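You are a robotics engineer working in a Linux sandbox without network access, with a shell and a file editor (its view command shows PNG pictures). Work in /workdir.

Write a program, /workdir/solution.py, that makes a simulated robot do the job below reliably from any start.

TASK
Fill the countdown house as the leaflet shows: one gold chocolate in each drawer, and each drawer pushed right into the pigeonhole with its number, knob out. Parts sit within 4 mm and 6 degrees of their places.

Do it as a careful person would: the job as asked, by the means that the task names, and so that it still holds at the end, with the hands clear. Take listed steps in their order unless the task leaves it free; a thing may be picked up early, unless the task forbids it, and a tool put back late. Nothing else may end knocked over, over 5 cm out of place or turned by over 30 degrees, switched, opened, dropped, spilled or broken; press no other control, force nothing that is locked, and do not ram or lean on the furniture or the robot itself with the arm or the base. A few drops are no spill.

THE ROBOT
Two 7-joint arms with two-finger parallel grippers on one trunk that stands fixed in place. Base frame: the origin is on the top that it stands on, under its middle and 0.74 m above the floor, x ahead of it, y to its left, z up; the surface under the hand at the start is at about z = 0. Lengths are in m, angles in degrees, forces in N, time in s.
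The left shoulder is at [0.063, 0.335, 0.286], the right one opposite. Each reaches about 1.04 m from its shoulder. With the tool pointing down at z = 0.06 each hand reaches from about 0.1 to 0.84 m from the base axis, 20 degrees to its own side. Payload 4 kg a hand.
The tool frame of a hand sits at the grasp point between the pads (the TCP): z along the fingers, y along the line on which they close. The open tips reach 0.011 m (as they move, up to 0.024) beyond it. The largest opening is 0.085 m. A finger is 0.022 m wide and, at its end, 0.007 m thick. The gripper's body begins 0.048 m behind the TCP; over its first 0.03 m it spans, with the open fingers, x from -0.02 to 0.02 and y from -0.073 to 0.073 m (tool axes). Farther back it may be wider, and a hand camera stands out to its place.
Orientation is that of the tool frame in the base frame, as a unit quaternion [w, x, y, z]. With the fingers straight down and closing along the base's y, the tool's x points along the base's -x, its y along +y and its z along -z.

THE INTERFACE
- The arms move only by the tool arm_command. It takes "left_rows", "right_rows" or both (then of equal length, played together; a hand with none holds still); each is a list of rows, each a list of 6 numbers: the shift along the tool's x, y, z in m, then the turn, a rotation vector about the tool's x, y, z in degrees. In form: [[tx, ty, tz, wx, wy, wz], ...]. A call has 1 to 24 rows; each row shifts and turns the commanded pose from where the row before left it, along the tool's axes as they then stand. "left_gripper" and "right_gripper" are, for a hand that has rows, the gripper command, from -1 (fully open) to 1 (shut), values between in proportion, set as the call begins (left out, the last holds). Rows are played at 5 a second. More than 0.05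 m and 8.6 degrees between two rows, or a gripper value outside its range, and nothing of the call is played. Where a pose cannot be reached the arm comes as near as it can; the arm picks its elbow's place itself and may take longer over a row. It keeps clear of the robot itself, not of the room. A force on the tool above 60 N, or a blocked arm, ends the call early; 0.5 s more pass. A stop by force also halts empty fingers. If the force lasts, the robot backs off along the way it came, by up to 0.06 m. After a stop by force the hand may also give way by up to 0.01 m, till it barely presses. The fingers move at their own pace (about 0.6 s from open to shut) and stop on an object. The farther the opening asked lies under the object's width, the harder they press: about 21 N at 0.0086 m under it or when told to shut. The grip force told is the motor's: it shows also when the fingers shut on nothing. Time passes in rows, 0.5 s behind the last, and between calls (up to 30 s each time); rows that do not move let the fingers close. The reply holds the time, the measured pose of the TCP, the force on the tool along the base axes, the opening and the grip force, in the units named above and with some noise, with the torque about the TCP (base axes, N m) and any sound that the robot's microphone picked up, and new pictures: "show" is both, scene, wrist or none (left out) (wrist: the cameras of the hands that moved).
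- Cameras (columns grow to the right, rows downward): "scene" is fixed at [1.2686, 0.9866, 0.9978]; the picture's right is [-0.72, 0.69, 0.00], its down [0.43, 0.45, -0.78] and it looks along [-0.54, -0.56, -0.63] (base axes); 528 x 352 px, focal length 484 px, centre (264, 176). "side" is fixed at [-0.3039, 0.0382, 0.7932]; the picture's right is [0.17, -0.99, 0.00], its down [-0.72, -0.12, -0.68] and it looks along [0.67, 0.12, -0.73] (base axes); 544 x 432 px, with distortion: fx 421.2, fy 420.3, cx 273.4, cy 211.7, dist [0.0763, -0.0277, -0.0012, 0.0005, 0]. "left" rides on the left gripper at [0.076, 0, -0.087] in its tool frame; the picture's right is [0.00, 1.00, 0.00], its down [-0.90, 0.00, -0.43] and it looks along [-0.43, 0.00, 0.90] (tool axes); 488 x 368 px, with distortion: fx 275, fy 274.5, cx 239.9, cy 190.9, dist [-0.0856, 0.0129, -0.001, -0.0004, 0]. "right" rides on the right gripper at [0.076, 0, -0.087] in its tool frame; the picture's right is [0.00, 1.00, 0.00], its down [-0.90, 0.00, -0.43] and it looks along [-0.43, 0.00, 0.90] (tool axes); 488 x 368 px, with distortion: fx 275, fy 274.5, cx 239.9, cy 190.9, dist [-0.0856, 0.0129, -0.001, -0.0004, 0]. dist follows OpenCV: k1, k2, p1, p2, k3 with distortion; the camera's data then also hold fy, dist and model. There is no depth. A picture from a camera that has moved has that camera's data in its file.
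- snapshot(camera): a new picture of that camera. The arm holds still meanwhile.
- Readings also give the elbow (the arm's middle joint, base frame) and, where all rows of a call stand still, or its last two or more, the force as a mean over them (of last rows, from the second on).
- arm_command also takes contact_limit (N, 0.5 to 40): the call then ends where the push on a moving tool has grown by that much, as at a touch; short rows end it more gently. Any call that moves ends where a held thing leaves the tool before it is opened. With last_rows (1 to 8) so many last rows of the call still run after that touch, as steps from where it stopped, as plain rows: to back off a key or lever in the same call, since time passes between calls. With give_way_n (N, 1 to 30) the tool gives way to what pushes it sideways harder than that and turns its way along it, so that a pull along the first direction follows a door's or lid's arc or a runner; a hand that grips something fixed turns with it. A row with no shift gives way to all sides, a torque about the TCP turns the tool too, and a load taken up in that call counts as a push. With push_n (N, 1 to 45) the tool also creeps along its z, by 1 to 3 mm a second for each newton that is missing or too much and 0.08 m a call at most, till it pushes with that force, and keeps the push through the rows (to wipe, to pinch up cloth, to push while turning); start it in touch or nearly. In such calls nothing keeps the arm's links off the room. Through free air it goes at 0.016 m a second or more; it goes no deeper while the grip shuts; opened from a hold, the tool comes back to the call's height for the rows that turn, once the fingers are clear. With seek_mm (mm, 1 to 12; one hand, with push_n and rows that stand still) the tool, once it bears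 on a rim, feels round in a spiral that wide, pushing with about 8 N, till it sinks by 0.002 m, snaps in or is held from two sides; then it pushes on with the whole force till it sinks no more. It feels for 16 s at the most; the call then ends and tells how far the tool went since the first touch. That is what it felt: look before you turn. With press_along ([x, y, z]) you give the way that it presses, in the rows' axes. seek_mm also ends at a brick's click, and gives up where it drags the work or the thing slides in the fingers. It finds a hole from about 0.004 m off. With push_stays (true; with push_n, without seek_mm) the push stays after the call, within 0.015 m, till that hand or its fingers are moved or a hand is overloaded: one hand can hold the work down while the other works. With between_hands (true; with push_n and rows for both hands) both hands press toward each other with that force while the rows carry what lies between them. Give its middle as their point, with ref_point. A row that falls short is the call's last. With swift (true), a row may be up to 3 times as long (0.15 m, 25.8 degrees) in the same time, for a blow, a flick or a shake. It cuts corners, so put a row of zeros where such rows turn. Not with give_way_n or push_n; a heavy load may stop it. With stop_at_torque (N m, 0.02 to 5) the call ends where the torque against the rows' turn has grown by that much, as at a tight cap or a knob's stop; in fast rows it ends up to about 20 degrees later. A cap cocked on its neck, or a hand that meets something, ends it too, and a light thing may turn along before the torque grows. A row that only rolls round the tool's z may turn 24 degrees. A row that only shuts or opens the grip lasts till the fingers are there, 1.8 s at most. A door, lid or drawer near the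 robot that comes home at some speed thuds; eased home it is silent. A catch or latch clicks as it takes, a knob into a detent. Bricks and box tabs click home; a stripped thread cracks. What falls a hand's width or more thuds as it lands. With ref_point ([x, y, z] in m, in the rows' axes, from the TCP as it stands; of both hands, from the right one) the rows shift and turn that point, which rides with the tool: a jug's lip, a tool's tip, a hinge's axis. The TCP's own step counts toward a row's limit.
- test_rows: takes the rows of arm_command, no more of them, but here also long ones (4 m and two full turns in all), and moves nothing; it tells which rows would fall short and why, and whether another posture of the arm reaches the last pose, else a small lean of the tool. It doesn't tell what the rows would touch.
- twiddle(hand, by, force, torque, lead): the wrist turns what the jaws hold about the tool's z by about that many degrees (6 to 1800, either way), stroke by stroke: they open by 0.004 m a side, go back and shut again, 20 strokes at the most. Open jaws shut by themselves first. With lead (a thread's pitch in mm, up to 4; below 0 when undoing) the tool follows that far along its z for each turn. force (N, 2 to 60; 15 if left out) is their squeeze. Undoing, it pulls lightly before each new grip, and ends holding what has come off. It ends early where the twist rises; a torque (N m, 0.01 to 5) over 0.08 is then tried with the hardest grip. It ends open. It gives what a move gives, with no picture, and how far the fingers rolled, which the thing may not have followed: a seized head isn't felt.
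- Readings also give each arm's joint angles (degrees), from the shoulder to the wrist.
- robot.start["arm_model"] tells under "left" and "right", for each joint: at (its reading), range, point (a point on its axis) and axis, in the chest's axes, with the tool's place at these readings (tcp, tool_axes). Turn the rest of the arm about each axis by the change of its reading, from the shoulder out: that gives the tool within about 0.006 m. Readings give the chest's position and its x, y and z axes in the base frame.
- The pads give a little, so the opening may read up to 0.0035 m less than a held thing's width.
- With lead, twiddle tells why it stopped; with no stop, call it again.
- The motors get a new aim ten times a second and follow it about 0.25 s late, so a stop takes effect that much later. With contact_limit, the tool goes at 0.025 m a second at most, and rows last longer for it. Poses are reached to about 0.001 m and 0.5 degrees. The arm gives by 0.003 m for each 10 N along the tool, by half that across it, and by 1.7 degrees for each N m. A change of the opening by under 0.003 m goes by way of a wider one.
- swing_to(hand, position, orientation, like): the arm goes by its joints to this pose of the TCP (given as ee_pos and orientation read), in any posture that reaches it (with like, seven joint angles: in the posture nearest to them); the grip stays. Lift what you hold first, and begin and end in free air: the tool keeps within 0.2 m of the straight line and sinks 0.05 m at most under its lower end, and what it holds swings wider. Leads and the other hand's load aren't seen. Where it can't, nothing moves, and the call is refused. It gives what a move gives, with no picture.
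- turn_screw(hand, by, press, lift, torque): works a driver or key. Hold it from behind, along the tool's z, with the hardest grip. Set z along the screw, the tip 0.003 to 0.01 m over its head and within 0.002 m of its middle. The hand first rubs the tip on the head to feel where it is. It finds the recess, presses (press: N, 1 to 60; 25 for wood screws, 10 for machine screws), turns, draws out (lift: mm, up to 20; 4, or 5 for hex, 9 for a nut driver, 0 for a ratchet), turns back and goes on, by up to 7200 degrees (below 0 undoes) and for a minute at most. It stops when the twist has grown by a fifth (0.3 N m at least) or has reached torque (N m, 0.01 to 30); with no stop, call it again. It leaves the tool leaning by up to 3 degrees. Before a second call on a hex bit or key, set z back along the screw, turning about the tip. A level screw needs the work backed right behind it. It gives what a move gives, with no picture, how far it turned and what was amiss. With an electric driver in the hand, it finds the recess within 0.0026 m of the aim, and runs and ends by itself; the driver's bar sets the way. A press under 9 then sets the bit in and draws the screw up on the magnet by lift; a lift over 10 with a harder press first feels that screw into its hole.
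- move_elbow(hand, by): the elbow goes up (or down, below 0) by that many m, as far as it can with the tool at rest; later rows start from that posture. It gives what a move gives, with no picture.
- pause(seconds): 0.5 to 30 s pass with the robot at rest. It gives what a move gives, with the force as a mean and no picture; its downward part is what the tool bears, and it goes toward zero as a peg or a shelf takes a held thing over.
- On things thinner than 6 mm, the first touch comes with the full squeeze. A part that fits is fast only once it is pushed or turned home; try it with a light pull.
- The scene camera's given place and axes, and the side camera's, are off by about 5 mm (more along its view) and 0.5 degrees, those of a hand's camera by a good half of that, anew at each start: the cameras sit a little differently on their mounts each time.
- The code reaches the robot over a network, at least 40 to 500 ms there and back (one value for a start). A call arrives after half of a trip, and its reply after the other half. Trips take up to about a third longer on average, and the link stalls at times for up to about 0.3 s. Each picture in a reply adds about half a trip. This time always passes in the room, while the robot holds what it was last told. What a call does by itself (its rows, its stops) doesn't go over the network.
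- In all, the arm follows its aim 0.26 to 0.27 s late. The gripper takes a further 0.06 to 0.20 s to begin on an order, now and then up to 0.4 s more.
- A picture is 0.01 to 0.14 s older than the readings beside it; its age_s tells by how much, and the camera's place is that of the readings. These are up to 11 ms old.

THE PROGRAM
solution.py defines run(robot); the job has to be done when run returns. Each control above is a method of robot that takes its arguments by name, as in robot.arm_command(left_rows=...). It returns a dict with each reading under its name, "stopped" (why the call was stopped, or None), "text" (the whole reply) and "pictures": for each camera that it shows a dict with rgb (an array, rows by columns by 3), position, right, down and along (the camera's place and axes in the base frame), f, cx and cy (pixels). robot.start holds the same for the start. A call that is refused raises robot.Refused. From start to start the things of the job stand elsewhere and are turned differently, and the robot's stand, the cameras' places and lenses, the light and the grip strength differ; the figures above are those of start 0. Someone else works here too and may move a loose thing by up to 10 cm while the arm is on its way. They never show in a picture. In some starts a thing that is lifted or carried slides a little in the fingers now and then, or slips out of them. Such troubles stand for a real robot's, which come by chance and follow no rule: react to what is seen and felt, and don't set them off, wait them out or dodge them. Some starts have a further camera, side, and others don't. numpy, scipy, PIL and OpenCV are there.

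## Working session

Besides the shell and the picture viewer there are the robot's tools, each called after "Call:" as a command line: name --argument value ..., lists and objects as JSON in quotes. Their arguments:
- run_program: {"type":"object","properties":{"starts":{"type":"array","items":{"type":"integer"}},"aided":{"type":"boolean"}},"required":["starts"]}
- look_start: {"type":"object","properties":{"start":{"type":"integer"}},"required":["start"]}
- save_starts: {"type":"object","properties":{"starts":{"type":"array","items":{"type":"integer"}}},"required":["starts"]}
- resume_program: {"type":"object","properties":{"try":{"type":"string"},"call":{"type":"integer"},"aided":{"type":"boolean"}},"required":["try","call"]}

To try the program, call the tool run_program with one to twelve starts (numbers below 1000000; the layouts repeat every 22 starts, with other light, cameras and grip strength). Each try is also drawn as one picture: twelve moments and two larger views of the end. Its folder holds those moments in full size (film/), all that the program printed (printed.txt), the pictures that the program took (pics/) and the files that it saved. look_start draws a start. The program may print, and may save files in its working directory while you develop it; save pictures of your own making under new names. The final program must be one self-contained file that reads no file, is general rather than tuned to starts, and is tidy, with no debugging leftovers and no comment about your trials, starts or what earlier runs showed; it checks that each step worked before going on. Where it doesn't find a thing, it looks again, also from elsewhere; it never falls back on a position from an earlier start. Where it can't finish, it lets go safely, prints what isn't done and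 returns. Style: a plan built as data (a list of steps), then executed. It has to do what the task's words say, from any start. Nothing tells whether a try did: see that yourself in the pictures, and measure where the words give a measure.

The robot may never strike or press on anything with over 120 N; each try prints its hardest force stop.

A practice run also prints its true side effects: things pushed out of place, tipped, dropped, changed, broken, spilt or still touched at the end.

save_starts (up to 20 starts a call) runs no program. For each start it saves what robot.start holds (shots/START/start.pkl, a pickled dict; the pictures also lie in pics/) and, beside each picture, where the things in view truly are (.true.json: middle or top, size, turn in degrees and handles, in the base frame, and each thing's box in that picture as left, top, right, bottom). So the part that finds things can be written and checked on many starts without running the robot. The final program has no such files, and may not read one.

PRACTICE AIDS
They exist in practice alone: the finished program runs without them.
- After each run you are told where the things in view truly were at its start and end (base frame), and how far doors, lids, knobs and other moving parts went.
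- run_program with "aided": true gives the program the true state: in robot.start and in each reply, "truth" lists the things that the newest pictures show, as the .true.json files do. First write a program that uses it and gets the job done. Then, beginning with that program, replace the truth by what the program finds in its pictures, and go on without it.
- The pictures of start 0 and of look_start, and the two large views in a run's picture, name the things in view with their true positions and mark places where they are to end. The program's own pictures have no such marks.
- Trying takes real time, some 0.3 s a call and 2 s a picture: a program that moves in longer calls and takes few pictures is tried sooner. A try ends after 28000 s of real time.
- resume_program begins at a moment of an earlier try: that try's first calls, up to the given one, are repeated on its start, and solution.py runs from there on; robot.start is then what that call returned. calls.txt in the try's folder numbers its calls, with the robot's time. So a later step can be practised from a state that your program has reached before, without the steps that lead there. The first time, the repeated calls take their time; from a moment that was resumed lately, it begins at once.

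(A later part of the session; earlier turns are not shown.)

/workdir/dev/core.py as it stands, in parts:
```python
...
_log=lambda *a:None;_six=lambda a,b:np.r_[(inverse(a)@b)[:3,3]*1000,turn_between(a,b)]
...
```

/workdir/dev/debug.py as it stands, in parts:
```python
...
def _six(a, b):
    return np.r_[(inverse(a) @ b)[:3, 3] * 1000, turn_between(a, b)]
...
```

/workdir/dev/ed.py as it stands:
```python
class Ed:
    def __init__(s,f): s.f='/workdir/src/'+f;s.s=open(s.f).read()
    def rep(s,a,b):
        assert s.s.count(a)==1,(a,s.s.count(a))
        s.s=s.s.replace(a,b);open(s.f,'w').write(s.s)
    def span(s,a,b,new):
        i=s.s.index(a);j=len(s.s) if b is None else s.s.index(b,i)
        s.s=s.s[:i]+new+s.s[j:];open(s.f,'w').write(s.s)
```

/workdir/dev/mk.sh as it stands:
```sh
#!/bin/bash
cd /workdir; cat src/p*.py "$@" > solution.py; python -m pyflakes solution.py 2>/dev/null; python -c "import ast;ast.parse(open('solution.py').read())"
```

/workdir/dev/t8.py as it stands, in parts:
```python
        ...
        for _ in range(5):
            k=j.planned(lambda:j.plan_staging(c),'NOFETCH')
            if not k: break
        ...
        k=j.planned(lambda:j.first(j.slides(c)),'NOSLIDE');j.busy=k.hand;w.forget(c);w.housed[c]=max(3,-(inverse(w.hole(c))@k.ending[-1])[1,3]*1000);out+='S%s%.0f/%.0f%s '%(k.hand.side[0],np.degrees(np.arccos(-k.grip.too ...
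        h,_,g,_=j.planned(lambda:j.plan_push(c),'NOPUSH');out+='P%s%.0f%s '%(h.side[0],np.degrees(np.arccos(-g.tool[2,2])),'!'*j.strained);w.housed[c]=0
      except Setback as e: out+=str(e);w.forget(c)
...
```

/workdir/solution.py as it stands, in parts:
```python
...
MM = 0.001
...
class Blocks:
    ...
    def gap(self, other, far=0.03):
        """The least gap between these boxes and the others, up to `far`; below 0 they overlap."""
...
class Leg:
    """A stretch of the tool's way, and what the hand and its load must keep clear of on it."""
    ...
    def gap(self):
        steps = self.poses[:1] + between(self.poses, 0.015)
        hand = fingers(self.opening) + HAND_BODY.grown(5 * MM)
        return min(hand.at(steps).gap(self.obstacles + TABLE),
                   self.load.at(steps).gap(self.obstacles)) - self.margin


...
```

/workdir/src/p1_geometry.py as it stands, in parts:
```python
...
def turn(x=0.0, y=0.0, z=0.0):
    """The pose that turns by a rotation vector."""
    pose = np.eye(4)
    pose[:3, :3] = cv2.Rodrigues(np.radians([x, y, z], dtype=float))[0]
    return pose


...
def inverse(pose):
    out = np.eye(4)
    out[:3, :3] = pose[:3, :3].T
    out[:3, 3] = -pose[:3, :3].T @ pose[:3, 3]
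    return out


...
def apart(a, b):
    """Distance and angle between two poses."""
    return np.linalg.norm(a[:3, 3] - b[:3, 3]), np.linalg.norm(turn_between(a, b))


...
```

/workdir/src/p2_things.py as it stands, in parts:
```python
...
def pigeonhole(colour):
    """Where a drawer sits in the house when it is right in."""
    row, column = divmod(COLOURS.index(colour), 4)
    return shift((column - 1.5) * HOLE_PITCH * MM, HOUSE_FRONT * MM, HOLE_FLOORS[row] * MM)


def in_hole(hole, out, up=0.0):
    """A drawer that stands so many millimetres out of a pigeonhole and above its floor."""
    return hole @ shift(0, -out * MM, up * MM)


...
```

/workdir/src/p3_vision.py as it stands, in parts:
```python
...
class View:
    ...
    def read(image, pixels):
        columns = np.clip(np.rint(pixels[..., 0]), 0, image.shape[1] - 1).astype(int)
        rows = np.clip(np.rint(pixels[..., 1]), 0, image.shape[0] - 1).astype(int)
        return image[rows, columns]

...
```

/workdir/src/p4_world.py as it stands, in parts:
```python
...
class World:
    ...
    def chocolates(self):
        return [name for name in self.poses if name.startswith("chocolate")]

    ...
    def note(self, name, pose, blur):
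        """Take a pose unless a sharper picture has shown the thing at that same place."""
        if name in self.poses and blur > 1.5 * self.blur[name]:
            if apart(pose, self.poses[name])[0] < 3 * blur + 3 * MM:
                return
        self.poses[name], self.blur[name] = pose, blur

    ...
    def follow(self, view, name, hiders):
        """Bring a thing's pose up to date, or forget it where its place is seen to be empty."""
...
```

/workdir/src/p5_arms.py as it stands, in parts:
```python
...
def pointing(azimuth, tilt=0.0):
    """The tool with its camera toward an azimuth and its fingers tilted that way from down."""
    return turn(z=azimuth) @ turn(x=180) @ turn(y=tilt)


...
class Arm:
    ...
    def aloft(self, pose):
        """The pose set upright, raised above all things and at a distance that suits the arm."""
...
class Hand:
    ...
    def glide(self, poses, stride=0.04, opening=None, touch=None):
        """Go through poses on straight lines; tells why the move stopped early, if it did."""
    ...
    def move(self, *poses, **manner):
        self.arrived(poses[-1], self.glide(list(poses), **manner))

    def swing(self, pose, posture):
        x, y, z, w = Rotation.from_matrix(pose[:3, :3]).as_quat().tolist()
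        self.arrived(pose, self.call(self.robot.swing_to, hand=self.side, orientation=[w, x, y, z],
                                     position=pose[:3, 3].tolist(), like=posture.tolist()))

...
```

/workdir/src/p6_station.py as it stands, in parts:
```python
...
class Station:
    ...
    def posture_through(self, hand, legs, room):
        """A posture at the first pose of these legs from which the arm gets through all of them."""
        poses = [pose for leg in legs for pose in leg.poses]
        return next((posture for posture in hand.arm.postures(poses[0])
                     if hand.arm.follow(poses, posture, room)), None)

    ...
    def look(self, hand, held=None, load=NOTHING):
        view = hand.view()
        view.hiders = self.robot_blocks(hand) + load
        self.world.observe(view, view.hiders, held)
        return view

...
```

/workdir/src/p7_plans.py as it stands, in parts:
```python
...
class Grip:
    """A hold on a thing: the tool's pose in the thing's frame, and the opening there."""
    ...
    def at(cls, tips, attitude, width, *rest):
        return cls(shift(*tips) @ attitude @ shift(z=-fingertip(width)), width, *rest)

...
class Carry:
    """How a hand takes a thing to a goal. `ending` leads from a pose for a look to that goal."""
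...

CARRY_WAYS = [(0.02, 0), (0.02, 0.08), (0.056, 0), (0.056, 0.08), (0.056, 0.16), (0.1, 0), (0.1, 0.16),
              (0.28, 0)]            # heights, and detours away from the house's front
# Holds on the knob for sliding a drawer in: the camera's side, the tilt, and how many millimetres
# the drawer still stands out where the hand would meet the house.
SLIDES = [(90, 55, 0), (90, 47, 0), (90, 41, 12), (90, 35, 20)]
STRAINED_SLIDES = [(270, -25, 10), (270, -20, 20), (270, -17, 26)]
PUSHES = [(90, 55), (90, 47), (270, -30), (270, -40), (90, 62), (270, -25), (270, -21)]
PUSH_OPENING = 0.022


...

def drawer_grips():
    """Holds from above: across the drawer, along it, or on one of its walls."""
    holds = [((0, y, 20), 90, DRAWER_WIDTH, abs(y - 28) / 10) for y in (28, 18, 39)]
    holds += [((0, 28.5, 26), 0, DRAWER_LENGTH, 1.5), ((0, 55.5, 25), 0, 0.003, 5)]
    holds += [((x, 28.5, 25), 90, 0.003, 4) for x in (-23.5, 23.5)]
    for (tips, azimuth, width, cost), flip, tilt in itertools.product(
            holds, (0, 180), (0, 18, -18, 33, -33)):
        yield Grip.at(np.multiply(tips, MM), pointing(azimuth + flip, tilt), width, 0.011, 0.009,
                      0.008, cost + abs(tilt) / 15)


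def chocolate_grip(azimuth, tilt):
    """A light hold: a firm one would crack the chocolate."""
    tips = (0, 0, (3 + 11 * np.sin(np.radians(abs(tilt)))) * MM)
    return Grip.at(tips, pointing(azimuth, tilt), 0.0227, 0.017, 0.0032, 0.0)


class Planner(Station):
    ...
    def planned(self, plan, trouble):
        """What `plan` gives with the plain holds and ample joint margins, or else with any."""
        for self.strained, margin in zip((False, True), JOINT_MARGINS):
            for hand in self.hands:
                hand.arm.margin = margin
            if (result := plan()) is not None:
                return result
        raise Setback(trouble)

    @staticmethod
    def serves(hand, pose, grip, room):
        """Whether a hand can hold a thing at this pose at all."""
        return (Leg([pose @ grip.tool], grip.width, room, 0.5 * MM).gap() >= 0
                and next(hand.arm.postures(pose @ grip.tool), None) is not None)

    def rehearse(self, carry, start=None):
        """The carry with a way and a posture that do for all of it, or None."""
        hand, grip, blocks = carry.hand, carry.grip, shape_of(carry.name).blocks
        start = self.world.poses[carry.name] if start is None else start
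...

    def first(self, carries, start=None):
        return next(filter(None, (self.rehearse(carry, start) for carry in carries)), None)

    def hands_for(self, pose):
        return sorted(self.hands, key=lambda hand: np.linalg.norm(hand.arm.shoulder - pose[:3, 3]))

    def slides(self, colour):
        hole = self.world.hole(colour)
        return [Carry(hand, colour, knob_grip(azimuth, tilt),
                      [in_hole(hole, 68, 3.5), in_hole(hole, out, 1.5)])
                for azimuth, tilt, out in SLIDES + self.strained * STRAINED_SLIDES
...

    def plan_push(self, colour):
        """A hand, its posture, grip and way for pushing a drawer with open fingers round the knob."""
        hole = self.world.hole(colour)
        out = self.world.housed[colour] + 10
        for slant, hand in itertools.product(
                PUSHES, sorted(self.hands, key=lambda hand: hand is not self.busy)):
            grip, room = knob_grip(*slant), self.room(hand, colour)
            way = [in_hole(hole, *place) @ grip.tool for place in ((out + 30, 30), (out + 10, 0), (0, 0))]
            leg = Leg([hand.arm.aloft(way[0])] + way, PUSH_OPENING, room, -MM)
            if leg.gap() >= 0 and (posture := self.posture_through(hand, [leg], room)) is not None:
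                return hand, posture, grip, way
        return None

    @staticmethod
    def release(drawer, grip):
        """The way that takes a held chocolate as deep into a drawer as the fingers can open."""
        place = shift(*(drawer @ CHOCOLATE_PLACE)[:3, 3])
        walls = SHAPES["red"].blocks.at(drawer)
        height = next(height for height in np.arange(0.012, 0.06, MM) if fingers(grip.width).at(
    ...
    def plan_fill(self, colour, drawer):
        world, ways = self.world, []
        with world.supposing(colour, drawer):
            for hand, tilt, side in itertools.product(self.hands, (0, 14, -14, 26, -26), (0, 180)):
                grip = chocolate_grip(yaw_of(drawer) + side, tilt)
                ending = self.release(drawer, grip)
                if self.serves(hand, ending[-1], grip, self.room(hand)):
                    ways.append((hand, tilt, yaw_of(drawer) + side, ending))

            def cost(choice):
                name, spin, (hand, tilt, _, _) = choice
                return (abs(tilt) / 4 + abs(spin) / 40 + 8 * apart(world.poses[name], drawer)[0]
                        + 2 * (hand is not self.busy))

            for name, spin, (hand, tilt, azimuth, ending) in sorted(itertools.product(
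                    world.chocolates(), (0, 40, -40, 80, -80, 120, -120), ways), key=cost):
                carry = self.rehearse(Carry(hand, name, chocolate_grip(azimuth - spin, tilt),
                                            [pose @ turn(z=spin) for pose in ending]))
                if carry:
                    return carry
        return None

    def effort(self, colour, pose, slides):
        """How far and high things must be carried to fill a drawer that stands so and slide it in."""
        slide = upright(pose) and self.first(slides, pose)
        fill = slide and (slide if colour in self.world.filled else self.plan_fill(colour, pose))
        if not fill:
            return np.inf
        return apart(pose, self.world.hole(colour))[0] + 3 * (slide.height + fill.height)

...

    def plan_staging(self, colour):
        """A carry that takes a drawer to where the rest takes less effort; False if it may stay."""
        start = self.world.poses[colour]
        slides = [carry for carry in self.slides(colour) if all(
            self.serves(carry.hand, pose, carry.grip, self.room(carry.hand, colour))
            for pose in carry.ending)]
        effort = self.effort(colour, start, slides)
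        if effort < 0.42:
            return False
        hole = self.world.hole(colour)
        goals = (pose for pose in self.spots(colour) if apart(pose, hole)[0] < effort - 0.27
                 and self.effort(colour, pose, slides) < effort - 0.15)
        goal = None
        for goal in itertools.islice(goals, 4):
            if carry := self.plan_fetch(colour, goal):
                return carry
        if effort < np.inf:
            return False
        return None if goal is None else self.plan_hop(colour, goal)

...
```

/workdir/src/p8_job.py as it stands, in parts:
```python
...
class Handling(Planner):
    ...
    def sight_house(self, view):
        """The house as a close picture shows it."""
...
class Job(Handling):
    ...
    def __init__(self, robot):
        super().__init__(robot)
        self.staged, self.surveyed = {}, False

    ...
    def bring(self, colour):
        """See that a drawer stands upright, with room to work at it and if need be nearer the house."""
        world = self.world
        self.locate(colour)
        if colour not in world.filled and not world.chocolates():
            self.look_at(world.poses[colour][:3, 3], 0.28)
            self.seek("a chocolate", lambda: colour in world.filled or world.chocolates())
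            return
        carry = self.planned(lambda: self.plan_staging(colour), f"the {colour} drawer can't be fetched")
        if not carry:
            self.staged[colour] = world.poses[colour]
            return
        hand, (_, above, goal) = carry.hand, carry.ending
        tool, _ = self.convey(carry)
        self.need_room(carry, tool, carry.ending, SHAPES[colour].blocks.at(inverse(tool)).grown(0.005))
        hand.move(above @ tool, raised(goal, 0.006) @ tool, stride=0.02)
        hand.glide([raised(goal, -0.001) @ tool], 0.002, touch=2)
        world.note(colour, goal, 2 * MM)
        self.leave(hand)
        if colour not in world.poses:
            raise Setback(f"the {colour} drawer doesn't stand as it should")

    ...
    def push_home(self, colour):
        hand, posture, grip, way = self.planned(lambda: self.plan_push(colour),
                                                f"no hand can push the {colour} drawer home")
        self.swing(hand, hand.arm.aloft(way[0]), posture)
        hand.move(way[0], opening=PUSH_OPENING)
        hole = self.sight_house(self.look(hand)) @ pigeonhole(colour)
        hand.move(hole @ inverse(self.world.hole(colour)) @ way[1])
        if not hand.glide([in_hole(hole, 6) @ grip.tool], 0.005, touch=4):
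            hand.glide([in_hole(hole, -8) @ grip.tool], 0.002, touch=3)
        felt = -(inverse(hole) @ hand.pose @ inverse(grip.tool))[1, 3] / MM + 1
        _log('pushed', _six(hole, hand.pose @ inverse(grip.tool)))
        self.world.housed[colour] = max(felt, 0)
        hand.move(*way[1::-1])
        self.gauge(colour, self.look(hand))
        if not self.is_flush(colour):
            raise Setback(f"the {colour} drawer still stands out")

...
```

```bash
cd /workdir/dev; export OMP_NUM_THREADS=1; python - <<'E'
from ed import Ed
e=Ed('p7_plans.py')
e.rep("""PUSHES = [(90, 55), (90, 47), (270, -30), (270, -40), (90, 62), (270, -25), (270, -21)]
PUSH_OPENING = 0.022
""","")
e.span("CARRY_WAYS = [","# Holds on the knob","""# Heights of a carry, and detours away from the house's front.
CARRY_WAYS = [(0.02, 0), (0.02, 0.08), (0.056, 0), (0.056, 0.08), (0.056, -0.06), (0.056, 0.16),
              (0.1, 0), (0.1, 0.16), (0.16, 0), (0.28, 0)]
""")
e.rep('''def drawer_grips():''','''def knob_push(azimuth, tilt):
    """Shut fingers with their leading edge on the end of the knob."""
    slant = np.radians(abs(tilt))
    tips = np.array([0, -18 - 11 * np.cos(slant), 15 - 11 * np.sin(slant)]) * MM
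    return Grip.at(tips, pointing(azimuth, tilt), 0.0, 0.0, 0.0, 0.0)


def drawer_grips():''')
e.span("    def first(self","    def hands_for",'''    def first(self, carries, start=None):
        """The first of these carries that works near the table, or else the first that works."""
        high = None
        for carry in filter(None, (self.rehearse(carry, start) for carry in carries)):
            if carry.height <= 0.1:
                return carry
            high = high or carry
        return high

''')
e.span("    def plan_push","    @staticmethod\n    def release",'''    def plan_push(self, colour):
        """A hand, its hold and way for pushing a drawer, and its posture if it has to swing there."""
        hole, out = self.world.hole(colour), self.world.housed[colour]
        places = [in_hole(hole, out + 25, 25), in_hole(hole, out + 10), hole]
        grips = [knob_push(azimuth, tilt) for azimuth, tilt, _ in SLIDES + STRAINED_SLIDES]
        for hand in sorted(self.hands, key=lambda hand: hand is not self.busy):
            room = self.room(hand, colour)
            for grip in sorted(grips, key=lambda grip: apart(hole @ grip.tool, hand.pose)[1]):
                way = [place @ grip.tool for place in places]
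                if (apart(hand.pose, way[0])[0] < 0.1 and Leg([hand.pose] + way, 0, room, -MM).gap() >= 0
                        and hand.arm.follow([hand.pose] + way, hand.posture, room)):
                    return hand, grip, way, None
                leg = Leg([hand.arm.aloft(way[0])] + way, 0, room, -MM)
                if leg.gap() >= 0 and (posture := self.posture_through(hand, [leg], room)) is not None:
                    return hand, grip, way, posture
        return None

''')
e.span("            for name, spin, (hand, tilt, azimuth, ending) in sorted(","    def effort",'''            choices = itertools.product(world.chocolates(), (0, 40, -40, 80, -80, 120, -120), ways)
            return self.first(Carry(hand, name, chocolate_grip(azimuth - spin, tilt),
                                    [pose @ turn(z=spin) for pose in ending])
                              for name, spin, (hand, tilt, azimuth, ending) in sorted(choices, key=cost))

''')
e.rep('''    def plan_staging(self, colour):''','''    def plan_staging(self, colour, fetched):''')
e.rep("        if effort < 0.42:\n","        if effort < (0.9 if fetched else 0.42):\n")
e=Ed('p8_job.py')
e.rep("self.staged, self.surveyed = {}, False","self.staged, self.fetched, self.surveyed = {}, set(), False")
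e.rep('''        carry = self.planned(lambda: self.plan_staging(colour), f"the {colour} drawer can't be fetched")''','''        carry = self.planned(lambda: self.plan_staging(colour, colour in self.fetched),
                             f"the {colour} drawer can't be fetched")''')
e.rep("        world.note(colour, goal, 2 * MM)\n","        world.note(colour, goal, 2 * MM)\n        self.fetched.add(colour)\n")
e.span("        hand, posture, grip, way = self.planned","        self.world.housed[colour] = max(felt",'''        hand, grip, way, posture = self.planned(lambda: self.plan_push(colour),
                                                f"no hand can push the {colour} drawer home")
        if posture is not None:
            self.swing(hand, hand.arm.aloft(way[0]), posture)
        hand.move(way[0], opening=0.001)
        known = self.world.hole(colour)
        hole = self.sight_house(self.look(hand)) @ pigeonhole(colour)
        hand.move(hole @ inverse(known) @ way[1])
        if not hand.glide([in_hole(hole, 5) @ grip.tool], 0.004, touch=4):
            hand.glide([in_hole(hole, -8) @ grip.tool], 0.002, touch=3)
        felt = -(inverse(hole) @ hand.pose @ inverse(grip.tool))[1, 3] / MM
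        _log('pushed', _six(hole, hand.pose @ inverse(grip.tool)))
''')
s=open('t8.py').read()
s=s.replace("j.plan_staging(c)","j.plan_staging(c,_>0)").replace("h,_,g,_=j.planned","h,g,_,_=j.planned")
open('t8.py','w').write(s)
E
(timeout 570 python t8.py 16 10 > o1.txt 2>&1 &) ; timeout 570 python t8.py 1 13 0; sleep 5; cat o1.txt
```

```text
1: | Fr50/1/6 Cr0/6 Sr35/2 Pr35 1s | Fr50/1/6 Cr0/2 Sr35/2 Pr35 1s | Cr0/2 Sl55/2 Pl35 0s | Fr50/0/6 Cr0/6 Sl55/2 Pl35 1s | Cr0/2 Sl55/2 Pl35 0s | Fr50/0/2 Cr0/2 Sl55/2 Pl41 1s | Fr50/0/2 Cr0/2 Sl55/2 Pl41 1s | Fr50/0/2 Cr0/2 Sl55/2 Pl35 1s
13: | Fr50/0/6 Cl0/6 Sr41/2 Pr35 16s | Fr50/0/2 Cl0/2 Sr35/2 Pr35 9s | Cl0/2 Sr47/2 Pr35 8s | Fr50/0/6 Cl0/2 Sr35/2 Pr35 13s | Fr50/0/2 Cr14/10 Sr55/2 Pr35 18s | Fr50/0/2 Cr14/6 Sr47/2 Pr41 11s | Fr50/0/2 Cr14/6 Sr47/2 Pr41 1s | Fr50/0/2 Cr14/2 Sr35/2 Pr35 2s
0: | Fl50/0/6 Cl14/6 Sl55/6 Pl17 22s | Fl50/0/6 Cr14/2 Sl55/2 Pl20 20s | Fl50/0/2 Cr14/2 Sl55/2 Pl20 22s | Fl50/2/6! Cr0/2 Sl20/2! Pr17 2s | Fl50/0/2 Cr26/2 Sl55/2 Pl20 19s | Fl50/0/2 Cr14/2 Sl55/2 Pl20 10s | Fl50/0/2 Cr14/6 Sl55/2 Pl20 5s | Fl57/3/2! Fl50/1/2! Cr14/6 Sr17/2! Pr20 19s
```

```bash
cd /workdir; sleep 100; cat dev/o1.txt; df -h /workdir | tail -1; dev/mk.sh dev/debug.py
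```

```text
16: | Fl50/0/6 Cr14/2 Sl55/2 Pl17 20s | Fl50/0/6 Cr14/2 Sl55/2 Pl20 17s | Fl50/1/2! Cr14/2 Sl25/2! Pr20 67s | Fl50/2/2! Cr14/6 Sr20/2! Pr17 64s | Fl50/0/2 Cr14/6 Sl55/2 Pl20 27s | Fl50/0/2 Cr14/6 Sl55/2 Pl20 9s | Fl50/0/2! Cr0/10 Sr17/2! Pr20 1s | Fl57/3/2! Cr14/10 Sr20/2! Pr20 21s
10: | Fr50/0/6 Cr0/2 Sl55/2 Pl35 1s | Fr57/2/2 Cr0/6 Sl55/2 Pl35 1s | Fr50/1/6 Cr14/2 Sr41/2 Pr35 3s | Fr50/0/10 Cr14/2 Sr41/2 Pr35 2s | Cr0/2 Sl55/2 Pl35 0s | Fr50/0/2 Cr0/2 Sl55/2 Pl41 1s | Fr50/1/2 Cr14/2 Sr41/2 Pr41 2s | Fr50/1/2 Cr14/2 Sr41/2 Pr35 2s
/dev/vda        252G  1.8G   80G   3% /
```

Call:
run_program --starts '[1,2,3,4,6,13]' --aided true

```text
start 1: the program ran to its end; ended at 1088 s after 434 calls; force stops 0; side effects: none; picture: runs/013_start1/film.png
truly, at the start (base frame, m): countdown house middle [0.224, -0.126, 0.109], turned 128.0 degrees; red little drawer middle [0.569, -0.312, 0.021], turned 138.0 degrees; gold chocolate middle [0.316, 0.136, 0.015], turned 125.0 degrees; orange little drawer middle [0.616, -0.12, 0.021], turned 132.0 degrees; gold chocolate middle [0.285, 0.18, 0.015], turned 165.0 degrees; yellow little drawer middle [0.454, -0.072, 0.021], turned 137.0 degrees; gold chocolate middle [0.253, 0.224, 0.015], turned -155.0 degrees; green little drawer middle [0.778, -0.282, 0.021], turned 131.0 degrees; gold chocolate middle [0.222, 0.268, 0.015], turned -115.0 degrees; teal little drawer middle [0.483, -0.17, 0.021], turned 134.0 degrees; gold chocolate middle [0.27, 0.103, 0.015], turned -75.0 degrees; blue little drawer middle [0.534, -0.241, 0.021], turned 127.0 degrees; gold chocolate middle [0.239, 0.147, 0.015], turned -35.0 degrees; purple little drawer middle [0.684, -0.18, 0.021], turned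 127.0 degrees; gold chocolate middle [0.208, 0.191, 0.015], turned 5.0 degrees; pink little drawer middle [0.697, -0.393, 0.021], turned 114.0 degrees
truly, at the end (base frame, m): countdown house middle [0.224, -0.126, 0.109], turned 128.0 degrees; red little drawer middle [0.301, -0.176, 0.107], turned 128.0 degrees; gold chocolate middle [0.258, -0.135, 0.101], turned 124.0 degrees; orange little drawer middle [0.266, -0.131, 0.107], turned 128.0 degrees; gold chocolate middle [0.188, 0.18, 0.015], turned 4.0 degrees; yellow little drawer middle [0.23, -0.084, 0.107], turned 128.0 degrees; gold chocolate middle [0.188, -0.043, 0.101], turned -151.0 degrees; green little drawer middle [0.195, -0.038, 0.107], turned 128.0 degrees; gold chocolate middle [0.222, 0.268, 0.015], turned -115.0 degrees; teal little drawer middle [0.483, -0.17, 0.021], turned 134.0 degrees; gold chocolate middle [0.293, -0.181, 0.101], turned -80.0 degrees; blue little drawer middle [0.408, -0.022, 0.021], turned 127.0 degrees; gold chocolate middle [0.223, -0.088, 0.101], turned -45.0 degrees; purple little drawer middle [0.307, 0.013, 0.021], turned 128.0 degrees; gold chocolate middle [0.209, 0.192, 0.015], turned 5.0 degrees; pink little drawer middle [0.697, -0.393, 0.021], turned 114.0 degrees
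as asked; the commanded pose now lies on the row's line, as far along as the tool got
Setback in the step to put a chocolate into the purple drawer: stopped in row 2 (right hand): the force on the tool changed by as much as was asked; the commanded pose now lies on the row's line, as far along as the tool got
Setback in the step to put a chocolate into the purple drawer: stopped in row 2 (right hand): the force on the tool changed by as much as was asked; the commanded pose now lies on the row's line, as far along as the tool got
Setback in the step to put a chocolate into the purple drawer: stopped in row 2 (right hand): the force on the tool changed by as much as was asked; the commanded pose now lies on the row's line, as far along as the tool got
Setback in the step to put a chocolate into the purple drawer: stopped in row 2 (right hand): the force on the tool changed by as much as was asked; the commanded pose now lies on the row's line, as far along as the tool got
Setback in the step to put a chocolate into the purple drawer: stopped in row 2 (right hand): the force on the tool changed by as much as was asked; the commanded pose now lies on the row's line, as far along as the tool got
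Setback in the step to have the pink drawer at hand: the pink drawer can't be fetched
Setback in the step to have the pink drawer at hand: the pink drawer can't be fetched
Setback in the step to have the pink drawer at hand: the pink drawer can't be fetched
Setback in the step to have the pink drawer at hand: the pink drawer can't be fetched
Setback in the step to have the pink drawer at hand: the pink drawer can't be fetched
Setback in the step to have the pink drawer at hand: the pink drawer can't be fetched
Setback in the step to have the pink drawer at hand: the pink drawer can't be fetched
Setback in the step to have the pink drawer at hand: the pink drawer can't be fetched
Not done: put a chocolate into the teal drawer
Not done: slide the teal drawer into its pigeonhole
Not done: push the teal drawer right in
Not done: put a chocolate into the blue drawer
Not done: slide the blue drawer into its pigeonhole
Not done: push the blue drawer right in
Not done: put a chocolate into the purple drawer
Not done: slide the purple drawer into its pigeonhole
Not done: push the purple drawer right in
Not done: have the pink drawer at hand
Not done: put a chocolate into the pink drawer
Not done: slide the pink drawer into its pigeonhole
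Not done: push the pink drawer right in

start 2: the program ran to its end; ended at 1044 s after 500 calls; force stops 0; side effects: none; picture: runs/013_start2/film.png
truly, at the start (base frame, m): countdown house middle [0.249, -0.138, 0.109], turned 126.0 degrees; red little drawer middle [0.548, -0.41, 0.021], turned 149.0 degrees; gold chocolate middle [0.315, 0.142, 0.015], turned 126.0 degrees; orange little drawer middle [0.615, -0.117, 0.021], turned 140.0 degrees; gold chocolate middle [0.284, 0.186, 0.015], turned 166.0 degrees; yellow little drawer middle [0.401, -0.056, 0.021], turned 104.0 degrees; gold chocolate middle [0.252, 0.23, 0.015], turned -154.0 degrees; green little drawer middle [0.735, -0.288, 0.021], turned 150.0 degrees; gold chocolate middle [0.22, 0.273, 0.015], turned -114.0 degrees; teal little drawer middle [0.512, -0.011, 0.021], turned 156.0 degrees; gold chocolate middle [0.27, 0.109, 0.015], turned -74.0 degrees; blue little drawer middle [0.518, -0.293, 0.021], turned 154.0 degrees; gold chocolate middle [0.238, 0.153, 0.015], turned -34.0 degrees; purple little drawer middle [0.648, -0.244, 0.021], turned 97.0 degrees; gold chocolate middle [0.207, 0.197, 0.015], turned 6.0 degrees; pink little drawer middle [0.622, -0.47, 0.021], turned 161.0 degrees
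truly, at the end (base frame, m): countdown house middle [0.249, -0.138, 0.109], turned 126.0 degrees; red little drawer middle [0.325, -0.19, 0.107], turned 126.0 degrees; gold chocolate middle [0.317, -0.194, 0.101], turned 127.0 degrees; orange little drawer middle [0.291, -0.143, 0.107], turned 126.0 degrees; gold chocolate middle [0.215, -0.053, 0.101], turned 172.0 degrees; yellow little drawer middle [0.257, -0.097, 0.107], turned 126.0 degrees; gold chocolate middle [0.319, -0.195, 0.051], turned 171.0 degrees; green little drawer middle [0.223, -0.049, 0.107], turned 126.0 degrees; gold chocolate middle [0.249, -0.099, 0.051], turned -116.0 degrees; teal little drawer middle [0.326, -0.19, 0.057], turned 126.0 degrees; gold chocolate middle [0.283, -0.145, 0.101], turned -76.0 degrees; blue little drawer middle [0.291, -0.143, 0.057], turned 126.0 degrees; gold chocolate middle [0.25, -0.103, 0.101], turned -9.0 degrees; purple little drawer middle [0.257, -0.095, 0.057], turned 126.0 degrees; gold chocolate middle [0.285, -0.149, 0.051], turned -29.0 degrees; pink little drawer middle [0.521, -0.254, 0.021], turned 149.0 degrees
Setback in the step to have the pink drawer at hand: pink has slid in the fingers
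Setback in the step to have the pink drawer at hand: pink has slid in the fingers
Setback in the step to have the pink drawer at hand: pink has slid in the fingers
Setback in the step to have the pink drawer at hand: pink has slid in the fingers
Setback in the step to have the pink drawer at hand: pink has slid in the fingers
Setback in the step to have the pink drawer at hand: pink has slid in the fingers
Setback in the step to have the pink drawer at hand: pink has slid in the fingers
Setback in the step to have the pink drawer at hand: pink has slid in the fingers
Not done: have the pink drawer at hand
Not done: put a chocolate into the pink drawer
Not done: slide the pink drawer into its pigeonhole
Not done: push the pink drawer right in

start 3: the program ran to its end; ended at 1198 s after 568 calls; force stops 0; side effects: none; picture: runs/013_start3/film.png
truly, at the start (base frame, m): countdown house middle [0.247, -0.14, 0.109], turned 149.0 degrees; red little drawer middle [0.541, -0.333, 0.021], turned 136.0 degrees; gold chocolate middle [0.347, 0.071, 0.015], turned 137.0 degrees; orange little drawer middle [0.62, -0.117, 0.021], turned 125.0 degrees; gold chocolate middle [0.307, 0.108, 0.015], turned 177.0 degrees; yellow little drawer middle [0.421, -0.064, 0.021], turned 150.0 degrees; gold chocolate middle [0.268, 0.145, 0.015], turned -143.0 degrees; green little drawer middle [0.724, -0.421, 0.021], turned 125.0 degrees; gold chocolate middle [0.229, 0.181, 0.015], turned -103.0 degrees; teal little drawer middle [0.511, 0.001, 0.021], turned 141.0 degrees; gold chocolate middle [0.309, 0.03, 0.015], turned -63.0 degrees; blue little drawer middle [0.539, -0.079, 0.021], turned 125.0 degrees; gold chocolate middle [0.269, 0.067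, 0.015], turned -23.0 degrees; purple little drawer middle [0.669, -0.194, 0.021], turned 113.0 degrees; gold chocolate middle [0.23, 0.104, 0.015], turned 17.0 degrees; pink little drawer middle [0.645, -0.351, 0.021], turned 147.0 degrees
truly, at the end (base frame, m): countdown house middle [0.247, -0.14, 0.109], turned 149.0 degrees; red little drawer middle [0.336, -0.158, 0.107], turned 149.0 degrees; gold chocolate middle [0.331, -0.165, 0.051], turned 138.0 degrees; orange little drawer middle [0.288, -0.129, 0.107], turned 149.0 degrees; gold chocolate middle [0.283, -0.14, 0.051], turned 168.0 degrees; yellow little drawer middle [0.238, -0.098, 0.107], turned 149.0 degrees; gold chocolate middle [0.185, -0.077, 0.101], turned -147.0 degrees; green little drawer middle [0.189, -0.068, 0.107], turned 149.0 degrees; gold chocolate middle [0.227, -0.114, 0.101], turned -96.0 degrees; teal little drawer middle [0.337, -0.159, 0.057], turned 149.0 degrees; gold chocolate middle [0.332, -0.166, 0.101], turned -51.0 degrees; blue little drawer middle [0.288, -0.128, 0.057], turned 149.0 degrees; gold chocolate middle [0.231, -0.105, 0.051], turned -21.0 degrees; purple little drawer middle [0.237, -0.098, 0.057], turned 149.0 degrees; gold chocolate middle [0.182, -0.074, 0.051], turned 14.0 degrees; pink little drawer middle [0.188, -0.068, 0.057], turned 149.0 degrees
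Setback in the step to put a chocolate into the orange drawer: a move was refused: it found no way there; nothing moved
Setback in the step to slide the yellow drawer into its pigeonhole: stopped in row 11 (left hand): the held thing left the tool; the commanded pose is now the measured one
Setback in the step to push the yellow drawer right in: the yellow drawer still stands out
Setback in the step to have the pink drawer at hand: pink has slid in the fingers
Setback in the step to have the pink drawer at hand: pink has slid in the fingers
Setback in the step to have the pink drawer at hand: pink has slid in the fingers
Setback in the step to have the pink drawer at hand: pink has slid in the fingers
Setback in the step to have the pink drawer at hand: pink has slid in the fingers
Setback in the step to have the pink drawer at hand: pink has slid in the fingers
Setback in the step to have the pink drawer at hand: stopped in row 18 (right hand): the held thing left the tool; the commanded pose is now the measured one

start 4: the program ran to its end; ended at 1250 s after 582 calls; force stops 0; side effects: none; picture: runs/013_start4/film.png
truly, at the start (base frame, m): countdown house middle [0.268, -0.162, 0.109], turned 147.0 degrees; red little drawer middle [0.451, -0.302, 0.021], turned 133.0 degrees; gold chocolate middle [0.404, 0.065, 0.015], turned 135.0 degrees; orange little drawer middle [0.597, -0.139, 0.021], turned 132.0 degrees; gold chocolate middle [0.366, 0.104, 0.015], turned 175.0 degrees; yellow little drawer middle [0.415, -0.074, 0.021], turned 146.0 degrees; gold chocolate middle [0.328, 0.142, 0.015], turned -145.0 degrees; green little drawer middle [0.758, -0.303, 0.021], turned 154.0 degrees; gold chocolate middle [0.29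, 0.181, 0.015], turned -105.0 degrees; teal little drawer middle [0.521, -0.029, 0.021], turned 141.0 degrees; gold chocolate middle [0.364, 0.026, 0.015], turned -65.0 degrees; blue little drawer middle [0.56, -0.269, 0.021], turned 125.0 degrees; gold chocolate middle [0.326, 0.065, 0.015], turned -25.0 degrees; purple little drawer middle [0.71, -0.211, 0.021], turned 140.0 degrees; gold chocolate middle [0.288, 0.103, 0.015], turned 15.0 degrees; pink little drawer middle [0.576, -0.438, 0.021], turned 161.0 degrees
truly, at the end (base frame, m): countdown house middle [0.268, -0.162, 0.109], turned 147.0 degrees; red little drawer middle [0.358, -0.184, 0.107], turned 147.0 degrees; gold chocolate middle [0.207, -0.096, 0.101], turned 139.0 degrees; orange little drawer middle [0.309, -0.152, 0.107], turned 147.0 degrees; gold chocolate middle [0.303, -0.157, 0.051], turned 173.0 degrees; yellow little drawer middle [0.261, -0.12, 0.107], turned 147.0 degrees; gold chocolate middle [0.253, -0.124, 0.051], turned -115.0 degrees; green little drawer middle [0.212, -0.088, 0.107], turned 147.0 degrees; gold chocolate middle [0.207, -0.096, 0.051], turned -107.0 degrees; teal little drawer middle [0.357, -0.183, 0.057], turned 147.0 degrees; gold chocolate middle [0.351, -0.189, 0.101], turned -51.0 degrees; blue little drawer middle [0.309, -0.152, 0.057], turned 147.0 degrees; gold chocolate middle [0.351, -0.19, 0.051], turned -22.0 degrees; purple little drawer middle [0.261, -0.12, 0.057], turned 147.0 degrees; gold chocolate middle [0.304, -0.159, 0.101], turned 48.0 degrees; pink little drawer middle [0.213, -0.088, 0.057], turned 146.0 degrees
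Setback in the step to have the orange drawer at hand: orange is no longer where it was
Setback in the step to put a chocolate into the orange drawer: chocolate 3 has slid in the fingers
Setback in the step to put a chocolate into the orange drawer: chocolate 3 has slid in the fingers
Setback in the step to have the green drawer at hand: the right hand fell short of its aim
Setback in the step to have the green drawer at hand: a move was refused: it found no way there; nothing moved
Setback in the step to put a chocolate into the blue drawer: stopped in row 3 (right hand): the held thing left the tool; the commanded pose is now the measured one
Setback in the step to put a chocolate into the blue drawer: the blue drawer isn't as it was
Setback in the step to have the pink drawer at hand: stopped in row 12 (right hand): the held thing left the tool; the commanded pose is now the measured one
Setback in the step to have the pink drawer at hand: pink has slid in the fingers
Setback in the step to have the pink drawer at hand: pink has slid in the fingers

start 6: the program ran to its end; ended at 1003 s after 459 calls; force stops 0; side effects: none; picture: runs/013_start6/film.png
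truly, at the start (base frame, m): countdown house middle [0.242, -0.154, 0.109], turned 140.0 degrees; red little drawer middle [0.453, -0.306, 0.021], turned 176.0 degrees; gold chocolate middle [0.294, 0.161, 0.015], turned 147.0 degrees; orange little drawer middle [0.591, -0.146, 0.021], turned 129.0 degrees; gold chocolate middle [0.249, 0.19, 0.015], turned -173.0 degrees; yellow little drawer middle [0.434, -0.17, 0.021], turned 143.0 degrees; gold chocolate middle [0.204, 0.22, 0.015], turned -133.0 degrees; green little drawer middle [0.745, -0.26, 0.021], turned 115.0 degrees; gold chocolate middle [0.159, 0.25, 0.015], turned -93.0 degrees; teal little drawer middle [0.517, -0.035, 0.021], turned 107.0 degrees; gold chocolate middle [0.263, 0.114, 0.015], turned -53.0 degrees; blue little drawer middle [0.554, -0.255, 0.021], turned 137.0 degrees; gold chocolate middle [0.218, 0.143, 0.015], turned -13.0 degrees; purple little drawer middle [0.686, -0.201, 0.021], turned 130.0 degrees; gold chocolate middle [0.173, 0.173, 0.015], turned 27.0 degrees; pink little drawer middle [0.597, -0.47, 0.021], turned 126.0 degrees
truly, at the end (base frame, m): countdown house middle [0.242, -0.154, 0.109], turned 140.0 degrees; red little drawer middle [0.329, -0.187, 0.107], turned 139.0 degrees; gold chocolate middle [0.277, -0.157, 0.101], turned 152.0 degrees; orange little drawer middle [0.284, -0.149, 0.107], turned 140.0 degrees; gold chocolate middle [0.19, -0.081, 0.101], turned -173.0 degrees; yellow little drawer middle [0.24, -0.112, 0.107], turned 140.0 degrees; gold chocolate middle [0.279, -0.155, 0.051], turned -140.0 degrees; green little drawer middle [0.196, -0.074, 0.107], turned 140.0 degrees; gold chocolate middle [0.189, -0.08, 0.051], turned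 -87.0 degrees; teal little drawer middle [0.328, -0.187, 0.057], turned 140.0 degrees; gold chocolate middle [0.33, -0.201, 0.101], turned -47.0 degrees; blue little drawer middle [0.284, -0.149, 0.057], turned 138.0 degrees; gold chocolate middle [0.235, -0.12, 0.101], turned -12.0 degrees; purple little drawer middle [0.24, -0.112, 0.057], turned 140.0 degrees; gold chocolate middle [0.323, -0.194, 0.051], turned 22.0 degrees; pink little drawer middle [0.195, -0.074, 0.057], turned 139.0 degrees
Setback in the step to have the pink drawer at hand: pink has slid in the fingers

start 13: the program ran to its end; ended at 1212 s after 528 calls; force stops 0; side effects: none; picture: runs/013_start13/film.png
truly, at the start (base frame, m): countdown house middle [0.244, 0.042, 0.109], turned 69.0 degrees; red little drawer middle [0.414, -0.332, 0.021], turned 88.0 degrees; gold chocolate middle [0.391, 0.278, 0.015], turned 95.0 degrees; orange little drawer middle [0.545, -0.241, 0.021], turned 95.0 degrees; gold chocolate middle [0.386, 0.332, 0.015], turned 135.0 degrees; yellow little drawer middle [0.424, -0.12, 0.021], turned 70.0 degrees; gold chocolate middle [0.381, 0.386, 0.015], turned 175.0 degrees; green little drawer middle [0.545, -0.412, 0.021], turned 75.0 degrees; gold chocolate middle [0.376, 0.439, 0.015], turned -145.0 degrees; teal little drawer middle [0.539, -0.022, 0.021], turned 67.0 degrees; gold chocolate middle [0.335, 0.273, 0.015], turned -105.0 degrees; blue little drawer middle [0.431, -0.244, 0.021], turned 63.0 degrees; gold chocolate middle [0.33, 0.327, 0.015], turned -65.0 degrees; purple little drawer middle [0.529, -0.321, 0.021], turned 92.0 degrees; gold chocolate middle [0.325, 0.38, 0.015], turned -25.0 degrees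; pink little drawer middle [0.435, -0.436, 0.021], turned 96.0 degrees
truly, at the end (base frame, m): countdown house middle [0.244, 0.042, 0.109], turned 69.0 degrees; red little drawer middle [0.242, -0.05, 0.107], turned 69.0 degrees; gold chocolate middle [0.235, -0.045, 0.101], turned 96.0 degrees; orange little drawer middle [0.263, 0.004, 0.107], turned 69.0 degrees; gold chocolate middle [0.279, 0.062, 0.101], turned 133.0 degrees; yellow little drawer middle [0.286, 0.058, 0.107], turned 69.0 degrees; gold chocolate middle [0.297, 0.117, 0.101], turned 176.0 degrees; green little drawer middle [0.305, 0.112, 0.107], turned 69.0 degrees; gold chocolate middle [0.255, 0.007, 0.051], turned -144.0 degrees; teal little drawer middle [0.242, -0.05, 0.057], turned 69.0 degrees; gold chocolate middle [0.255, 0.009, 0.101], turned -104.0 degrees; blue little drawer middle [0.263, 0.004, 0.057], turned 69.0 degrees; gold chocolate middle [0.234, -0.045, 0.051], turned -29.0 degrees; purple little drawer middle [0.284, 0.058, 0.057], turned 69.0 degrees; gold chocolate middle [0.264, 0.067, 0.051], turned -30.0 degrees; pink little drawer middle [0.305, 0.112, 0.057], turned 69.0 degrees
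Setback in the step to slide the yellow drawer into its pigeonhole: yellow has slid in the fingers
Setback in the step to slide the purple drawer into its pigeonhole: stopped in row 5 (right hand): the held thing left the tool; the commanded pose is now the measured one
Setback in the step to have the pink drawer at hand: pink has slid in the fingers
Setback in the step to have the pink drawer at hand: stopped in row 1 (right hand): the held thing left the tool; the commanded pose is now the measured one
```

```bash
cd /workdir; ls runs/013_start1 | grep -v pkl; grep -n "SETBACK" runs/013_start1/log.txt | cut -c1-140 | head -12; grep -h -B1 "pink has slid" runs/013_start{2,3,4,6,13}/log.txt | grep held | head -8;  grep -h -B1 "has slid" runs/013_start{4,13}/log.txt | grep -v pink | cut -c1-150; echo; grep -h "^held" runs/013*/log.txt | awk '{print $(NF-2),$(NF-1),$NF}' | sort -n | head -24 | awk '{printf "%.2f/%.2f/%.2f ",$1,$2,$3}'; echo; grep -h "^house" runs/013*/log.txt | awk '{print $(NF-2),$(NF-1),$NF}' | sort -n | head -12 | awk '{printf "%.2f/%.2f/%.2f ",$1,$2,$3}'; echo; grep -hE "^(depth|gauge|pushed|release|filled)" runs/013_start{3,13}/log.txt | cut -c1-60 | paste - - | head -50
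```

```text
calls.txt
film
film.png
log.txt
pics
printed.txt
solution.py
171:SETBACK orange is no longer where it was
298:SETBACK no chocolate is seen in the yellow drawer
475:SETBACK stopped in row 2 (right hand): the force on the tool changed by as much as was asked; the commanded pose now lies on the row's l
486:SETBACK stopped in row 2 (right hand): the force on the tool changed by as much as was asked; the commanded pose now lies on the row's l
497:SETBACK stopped in row 2 (right hand): the force on the tool changed by as much as was asked; the commanded pose now lies on the row's l
508:SETBACK stopped in row 2 (right hand): the force on the tool changed by as much as was asked; the commanded pose now lies on the row's l
519:SETBACK stopped in row 2 (right hand): the force on the tool changed by as much as was asked; the commanded pose now lies on the row's l
530:SETBACK stopped in row 2 (right hand): the force on the tool changed by as much as was asked; the commanded pose now lies on the row's l
541:SETBACK stopped in row 2 (right hand): the force on the tool changed by as much as was asked; the commanded pose now lies on the row's l
552:SETBACK stopped in row 2 (right hand): the force on the tool changed by as much as was asked; the commanded pose now lies on the row's l
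588:SETBACK stopped in row 2 (right hand): the force on the tool changed by as much as was asked; the commanded pose now lies on the row's l
599:SETBACK stopped in row 2 (right hand): the force on the tool changed by as much as was asked; the commanded pose now lies on the row's l
held [  0.4  -9.7  28.  -28.4   0.2   0.2] 0.9761904761904762 0.4421052631578947 1.0
held [ -0.4 -10.7  25.2 -28.1  -0.1  -0.1] 1.0 0.3375 1.0
held [0.5 0.9 1.5 0.4 0.  0. ] 0.9615384615384616 0.5473684210526316 0.53333336
held [  0.6 -13.6  24.6 -29.9   0.1   0.1] 0.9629629629629629 0.3375 1.0
held [-0.4  0.5  1.8 -0.5  0.2 -0.3] 1.0 0.5368421052631579 0.47058824
held [-0.1  1.4  0.7 -0.  -0.4 -0.1] 0.9433962264150944 0.5578947368421052 0.5294118
held [ -0.2 -10.2  27.8 -29.4  -0.1  -0.3] 1.0 0.3375 1.0
held [ -0.2 -14.6  29.2 -30.6  -0.1  -0.3] 1.0 0.27631578947368424 1.0
held [  5.3 -12.5  -7.8   0.   -0.    0. ] 0.8 0.5555555555555556 0.6666667
SETBACK chocolate 3 has slid in the fingers
--
held [-1.4  1.7  2.6 -0.  -0.  -0. ] 1.0 0.4166666666666667 0.5
SETBACK chocolate 3 has slid in the fingers
--
held [-0.4 -0.1 -0.   0.8  0.3  0.4] 0.8867924528301887 0.5578947368421052 0.33333334
--
held [  0.3 -15.7  28.  -31.7   0.1   0.4] 1.0 0.42105263157894735 1.0
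--
held [ 0.6  6.2 -5.4  4.2 -1.2 -0.1] 0.7319587628865979 0.9509803921568627 1.0
SETBACK yellow has slid in the fingers
--
held [  0.3 -13.9  19.4 -27.4  -0.   -0. ] 0.9166666666666666 0.5052631578947369 0.9375

0.73/0.95/1.00 0.78/0.71/0.83 0.79/0.90/1.00 0.80/0.56/0.67 0.81/0.50/0.90 0.85/0.58/0.60 0.86/0.60/0.84 0.87/0.56/0.88 0.87/0.93/1.00 0.88/0.52/1.00 0.89/0.56/0.33 0.89/0.50/0.67 0.89/0.57/0.89 0.89/0.53/1.00 0.90/0.96/0.92 0.90/0.62/0.73 0.91/0.96/0.94 0.91/0.96/0.94 0.91/0.65/1.00 0.92/0.93/1.00 0.92/0.93/1.00 0.92/0.93/1.00 0.92/0.51/0.94 0.93/0.58/0.60 
0.76/0.65/0.97 0.79/0.61/0.93 0.80/0.31/1.00 0.80/0.51/0.93 0.83/0.60/0.96 0.83/0.51/1.00 0.84/0.58/0.92 0.84/0.37/1.00 0.84/0.43/1.00 0.84/0.30/1.00 0.85/0.44/1.00 0.85/0.65/1.00 
release [  -1.6    2.2   11.3   -0.     0.3 -136.7]	filled [-0.5 29.   3. ]
depth [  0.7 -19.6   1.7   0.1  -0.3  -0.1]	gauge red None
pushed [-0.1  0.5 -0.3 -0.3 -0.1  0.1]	gauge red 1
release [   1.1   -0.6   13.     0.    -0.4 -113.3]	filled [ 1.  28.5  3. ]
depth [-0.7  0.9  1.4 -0.  -0.1  0.3]	gauge orange -1
release [  -1.1    0.5   10.4   -0.4    0.2 -147.7]	filled [ 1.3 28.8  3. ]
depth [ 0.6 -5.8  1.8  0.  -0.1  0.2]	gauge yellow 4
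pushed [-0.9 -0.3  0.6 -0.1  0.1  0. ]	gauge yellow 4
pushed [ 0.7 -0.   0.5 -0.2  0.2 -0.3]	gauge yellow -1
release [  -1.1   -0.    12.2   -0.1   -0.3 -148.8]	filled [-0.7 28.8  3. ]
depth [ 0.1  0.9  0.9  0.2  0.1 -0.2]	gauge green 0
release [   0.8    1.1   12.     0.     0.3 -140.7]	filled [ 1.  28.5  3. ]
depth [-0.2  1.8  0.7 -0.2 -0.2  0.2]	gauge teal 1
release [  -1.    -0.7   12.4   -0.3   -0.2 -149.1]	filled [-3. 32.  3.]
depth [ 0.   0.8  1.7 -0.   0.1  0.3]	gauge blue -1
release [  -0.2   -1.2   11.2    0.    -0.2 -148.7]	filled [ 1.  28.5  3. ]
depth [ 0.6  0.7  1.6 -0.2 -0.1 -0.1]	gauge purple 4
pushed [-0.9  0.1  0.7  0.2  0.3  0.2]	gauge purple -1
release [   0.3   -0.6   11.7    0.2    0.5 -148.8]	filled [ 1. 28.  3.]
depth [-0.6  1.4  0.7 -0.1  0.   0.2]	gauge pink 1
release [  0.4   0.3  11.5   0.1  -0.1 -68.6]	filled [ 1.5 27.5  3. ]
depth [ -0.5 -12.4   1.2  -0.    0.2  -0.1]	gauge red 12
pushed [ 0.5  0.8  0.4 -0.1 -0.2 -0.5]	gauge red -1
release [ -0.5  -1.3  11.9  -0.1   0.  -68.2]	filled [ 1.  27.5  3. ]
depth [  0.6 -19.5   1.1   0.1  -0.3  -0.1]	gauge orange 20
pushed [ 0.5  1.   0.  -0.1 -0.6 -0.3]	gauge orange -1
release [  0.3   0.1  12.5   0.1  -0.2 -69.8]	filled [ 1.  28.5  3. ]
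depth [ 0.6 -2.8  3.   0.1  0.  -0.2]	gauge yellow 2
release [  0.9   0.3  12.    0.1   0.1 -68.2]	filled [ 2.  28.5  3. ]
depth [  0.5 -20.1   1.9  -0.    0.    0.1]	gauge green 21
pushed [ 0.3  0.9 -0.  -0.1 -0.2  0.1]	gauge green None
release [  0.9  -0.1  11.6   0.    0.  -33.7]	filled [ 1.  28.5  3. ]
depth [  0.4 -12.4   1.2  -0.2  -0.2  -0.1]	gauge teal 12
pushed [ 0.7  1.   0.2 -0.2 -0.  -0. ]	gauge teal None
release [ -1.    0.4  11.4   0.1   0.1 -68.9]	filled [ 1.  28.5  3. ]
depth [-0.2  0.7  2.1 -0.2  0.2  0. ]	gauge blue -1
release [  0.4   0.3  10.9  -0.2   0.  -68.4]	filled [ 1.5 29.5  3. ]
depth [ 0.2  0.5  1.2 -0.4  0.   0.1]	gauge purple -1
release [ -0.1   0.5  10.9  -0.    0.2 -69.1]	filled [ 0. 28.  3.]
depth [  0.7 -19.7   1.1   0.   -0.2   0. ]	gauge pink 19
pushed [-0.1  0.9 -0.4 -0.1  0.3 -0. ]	gauge pink -1
```

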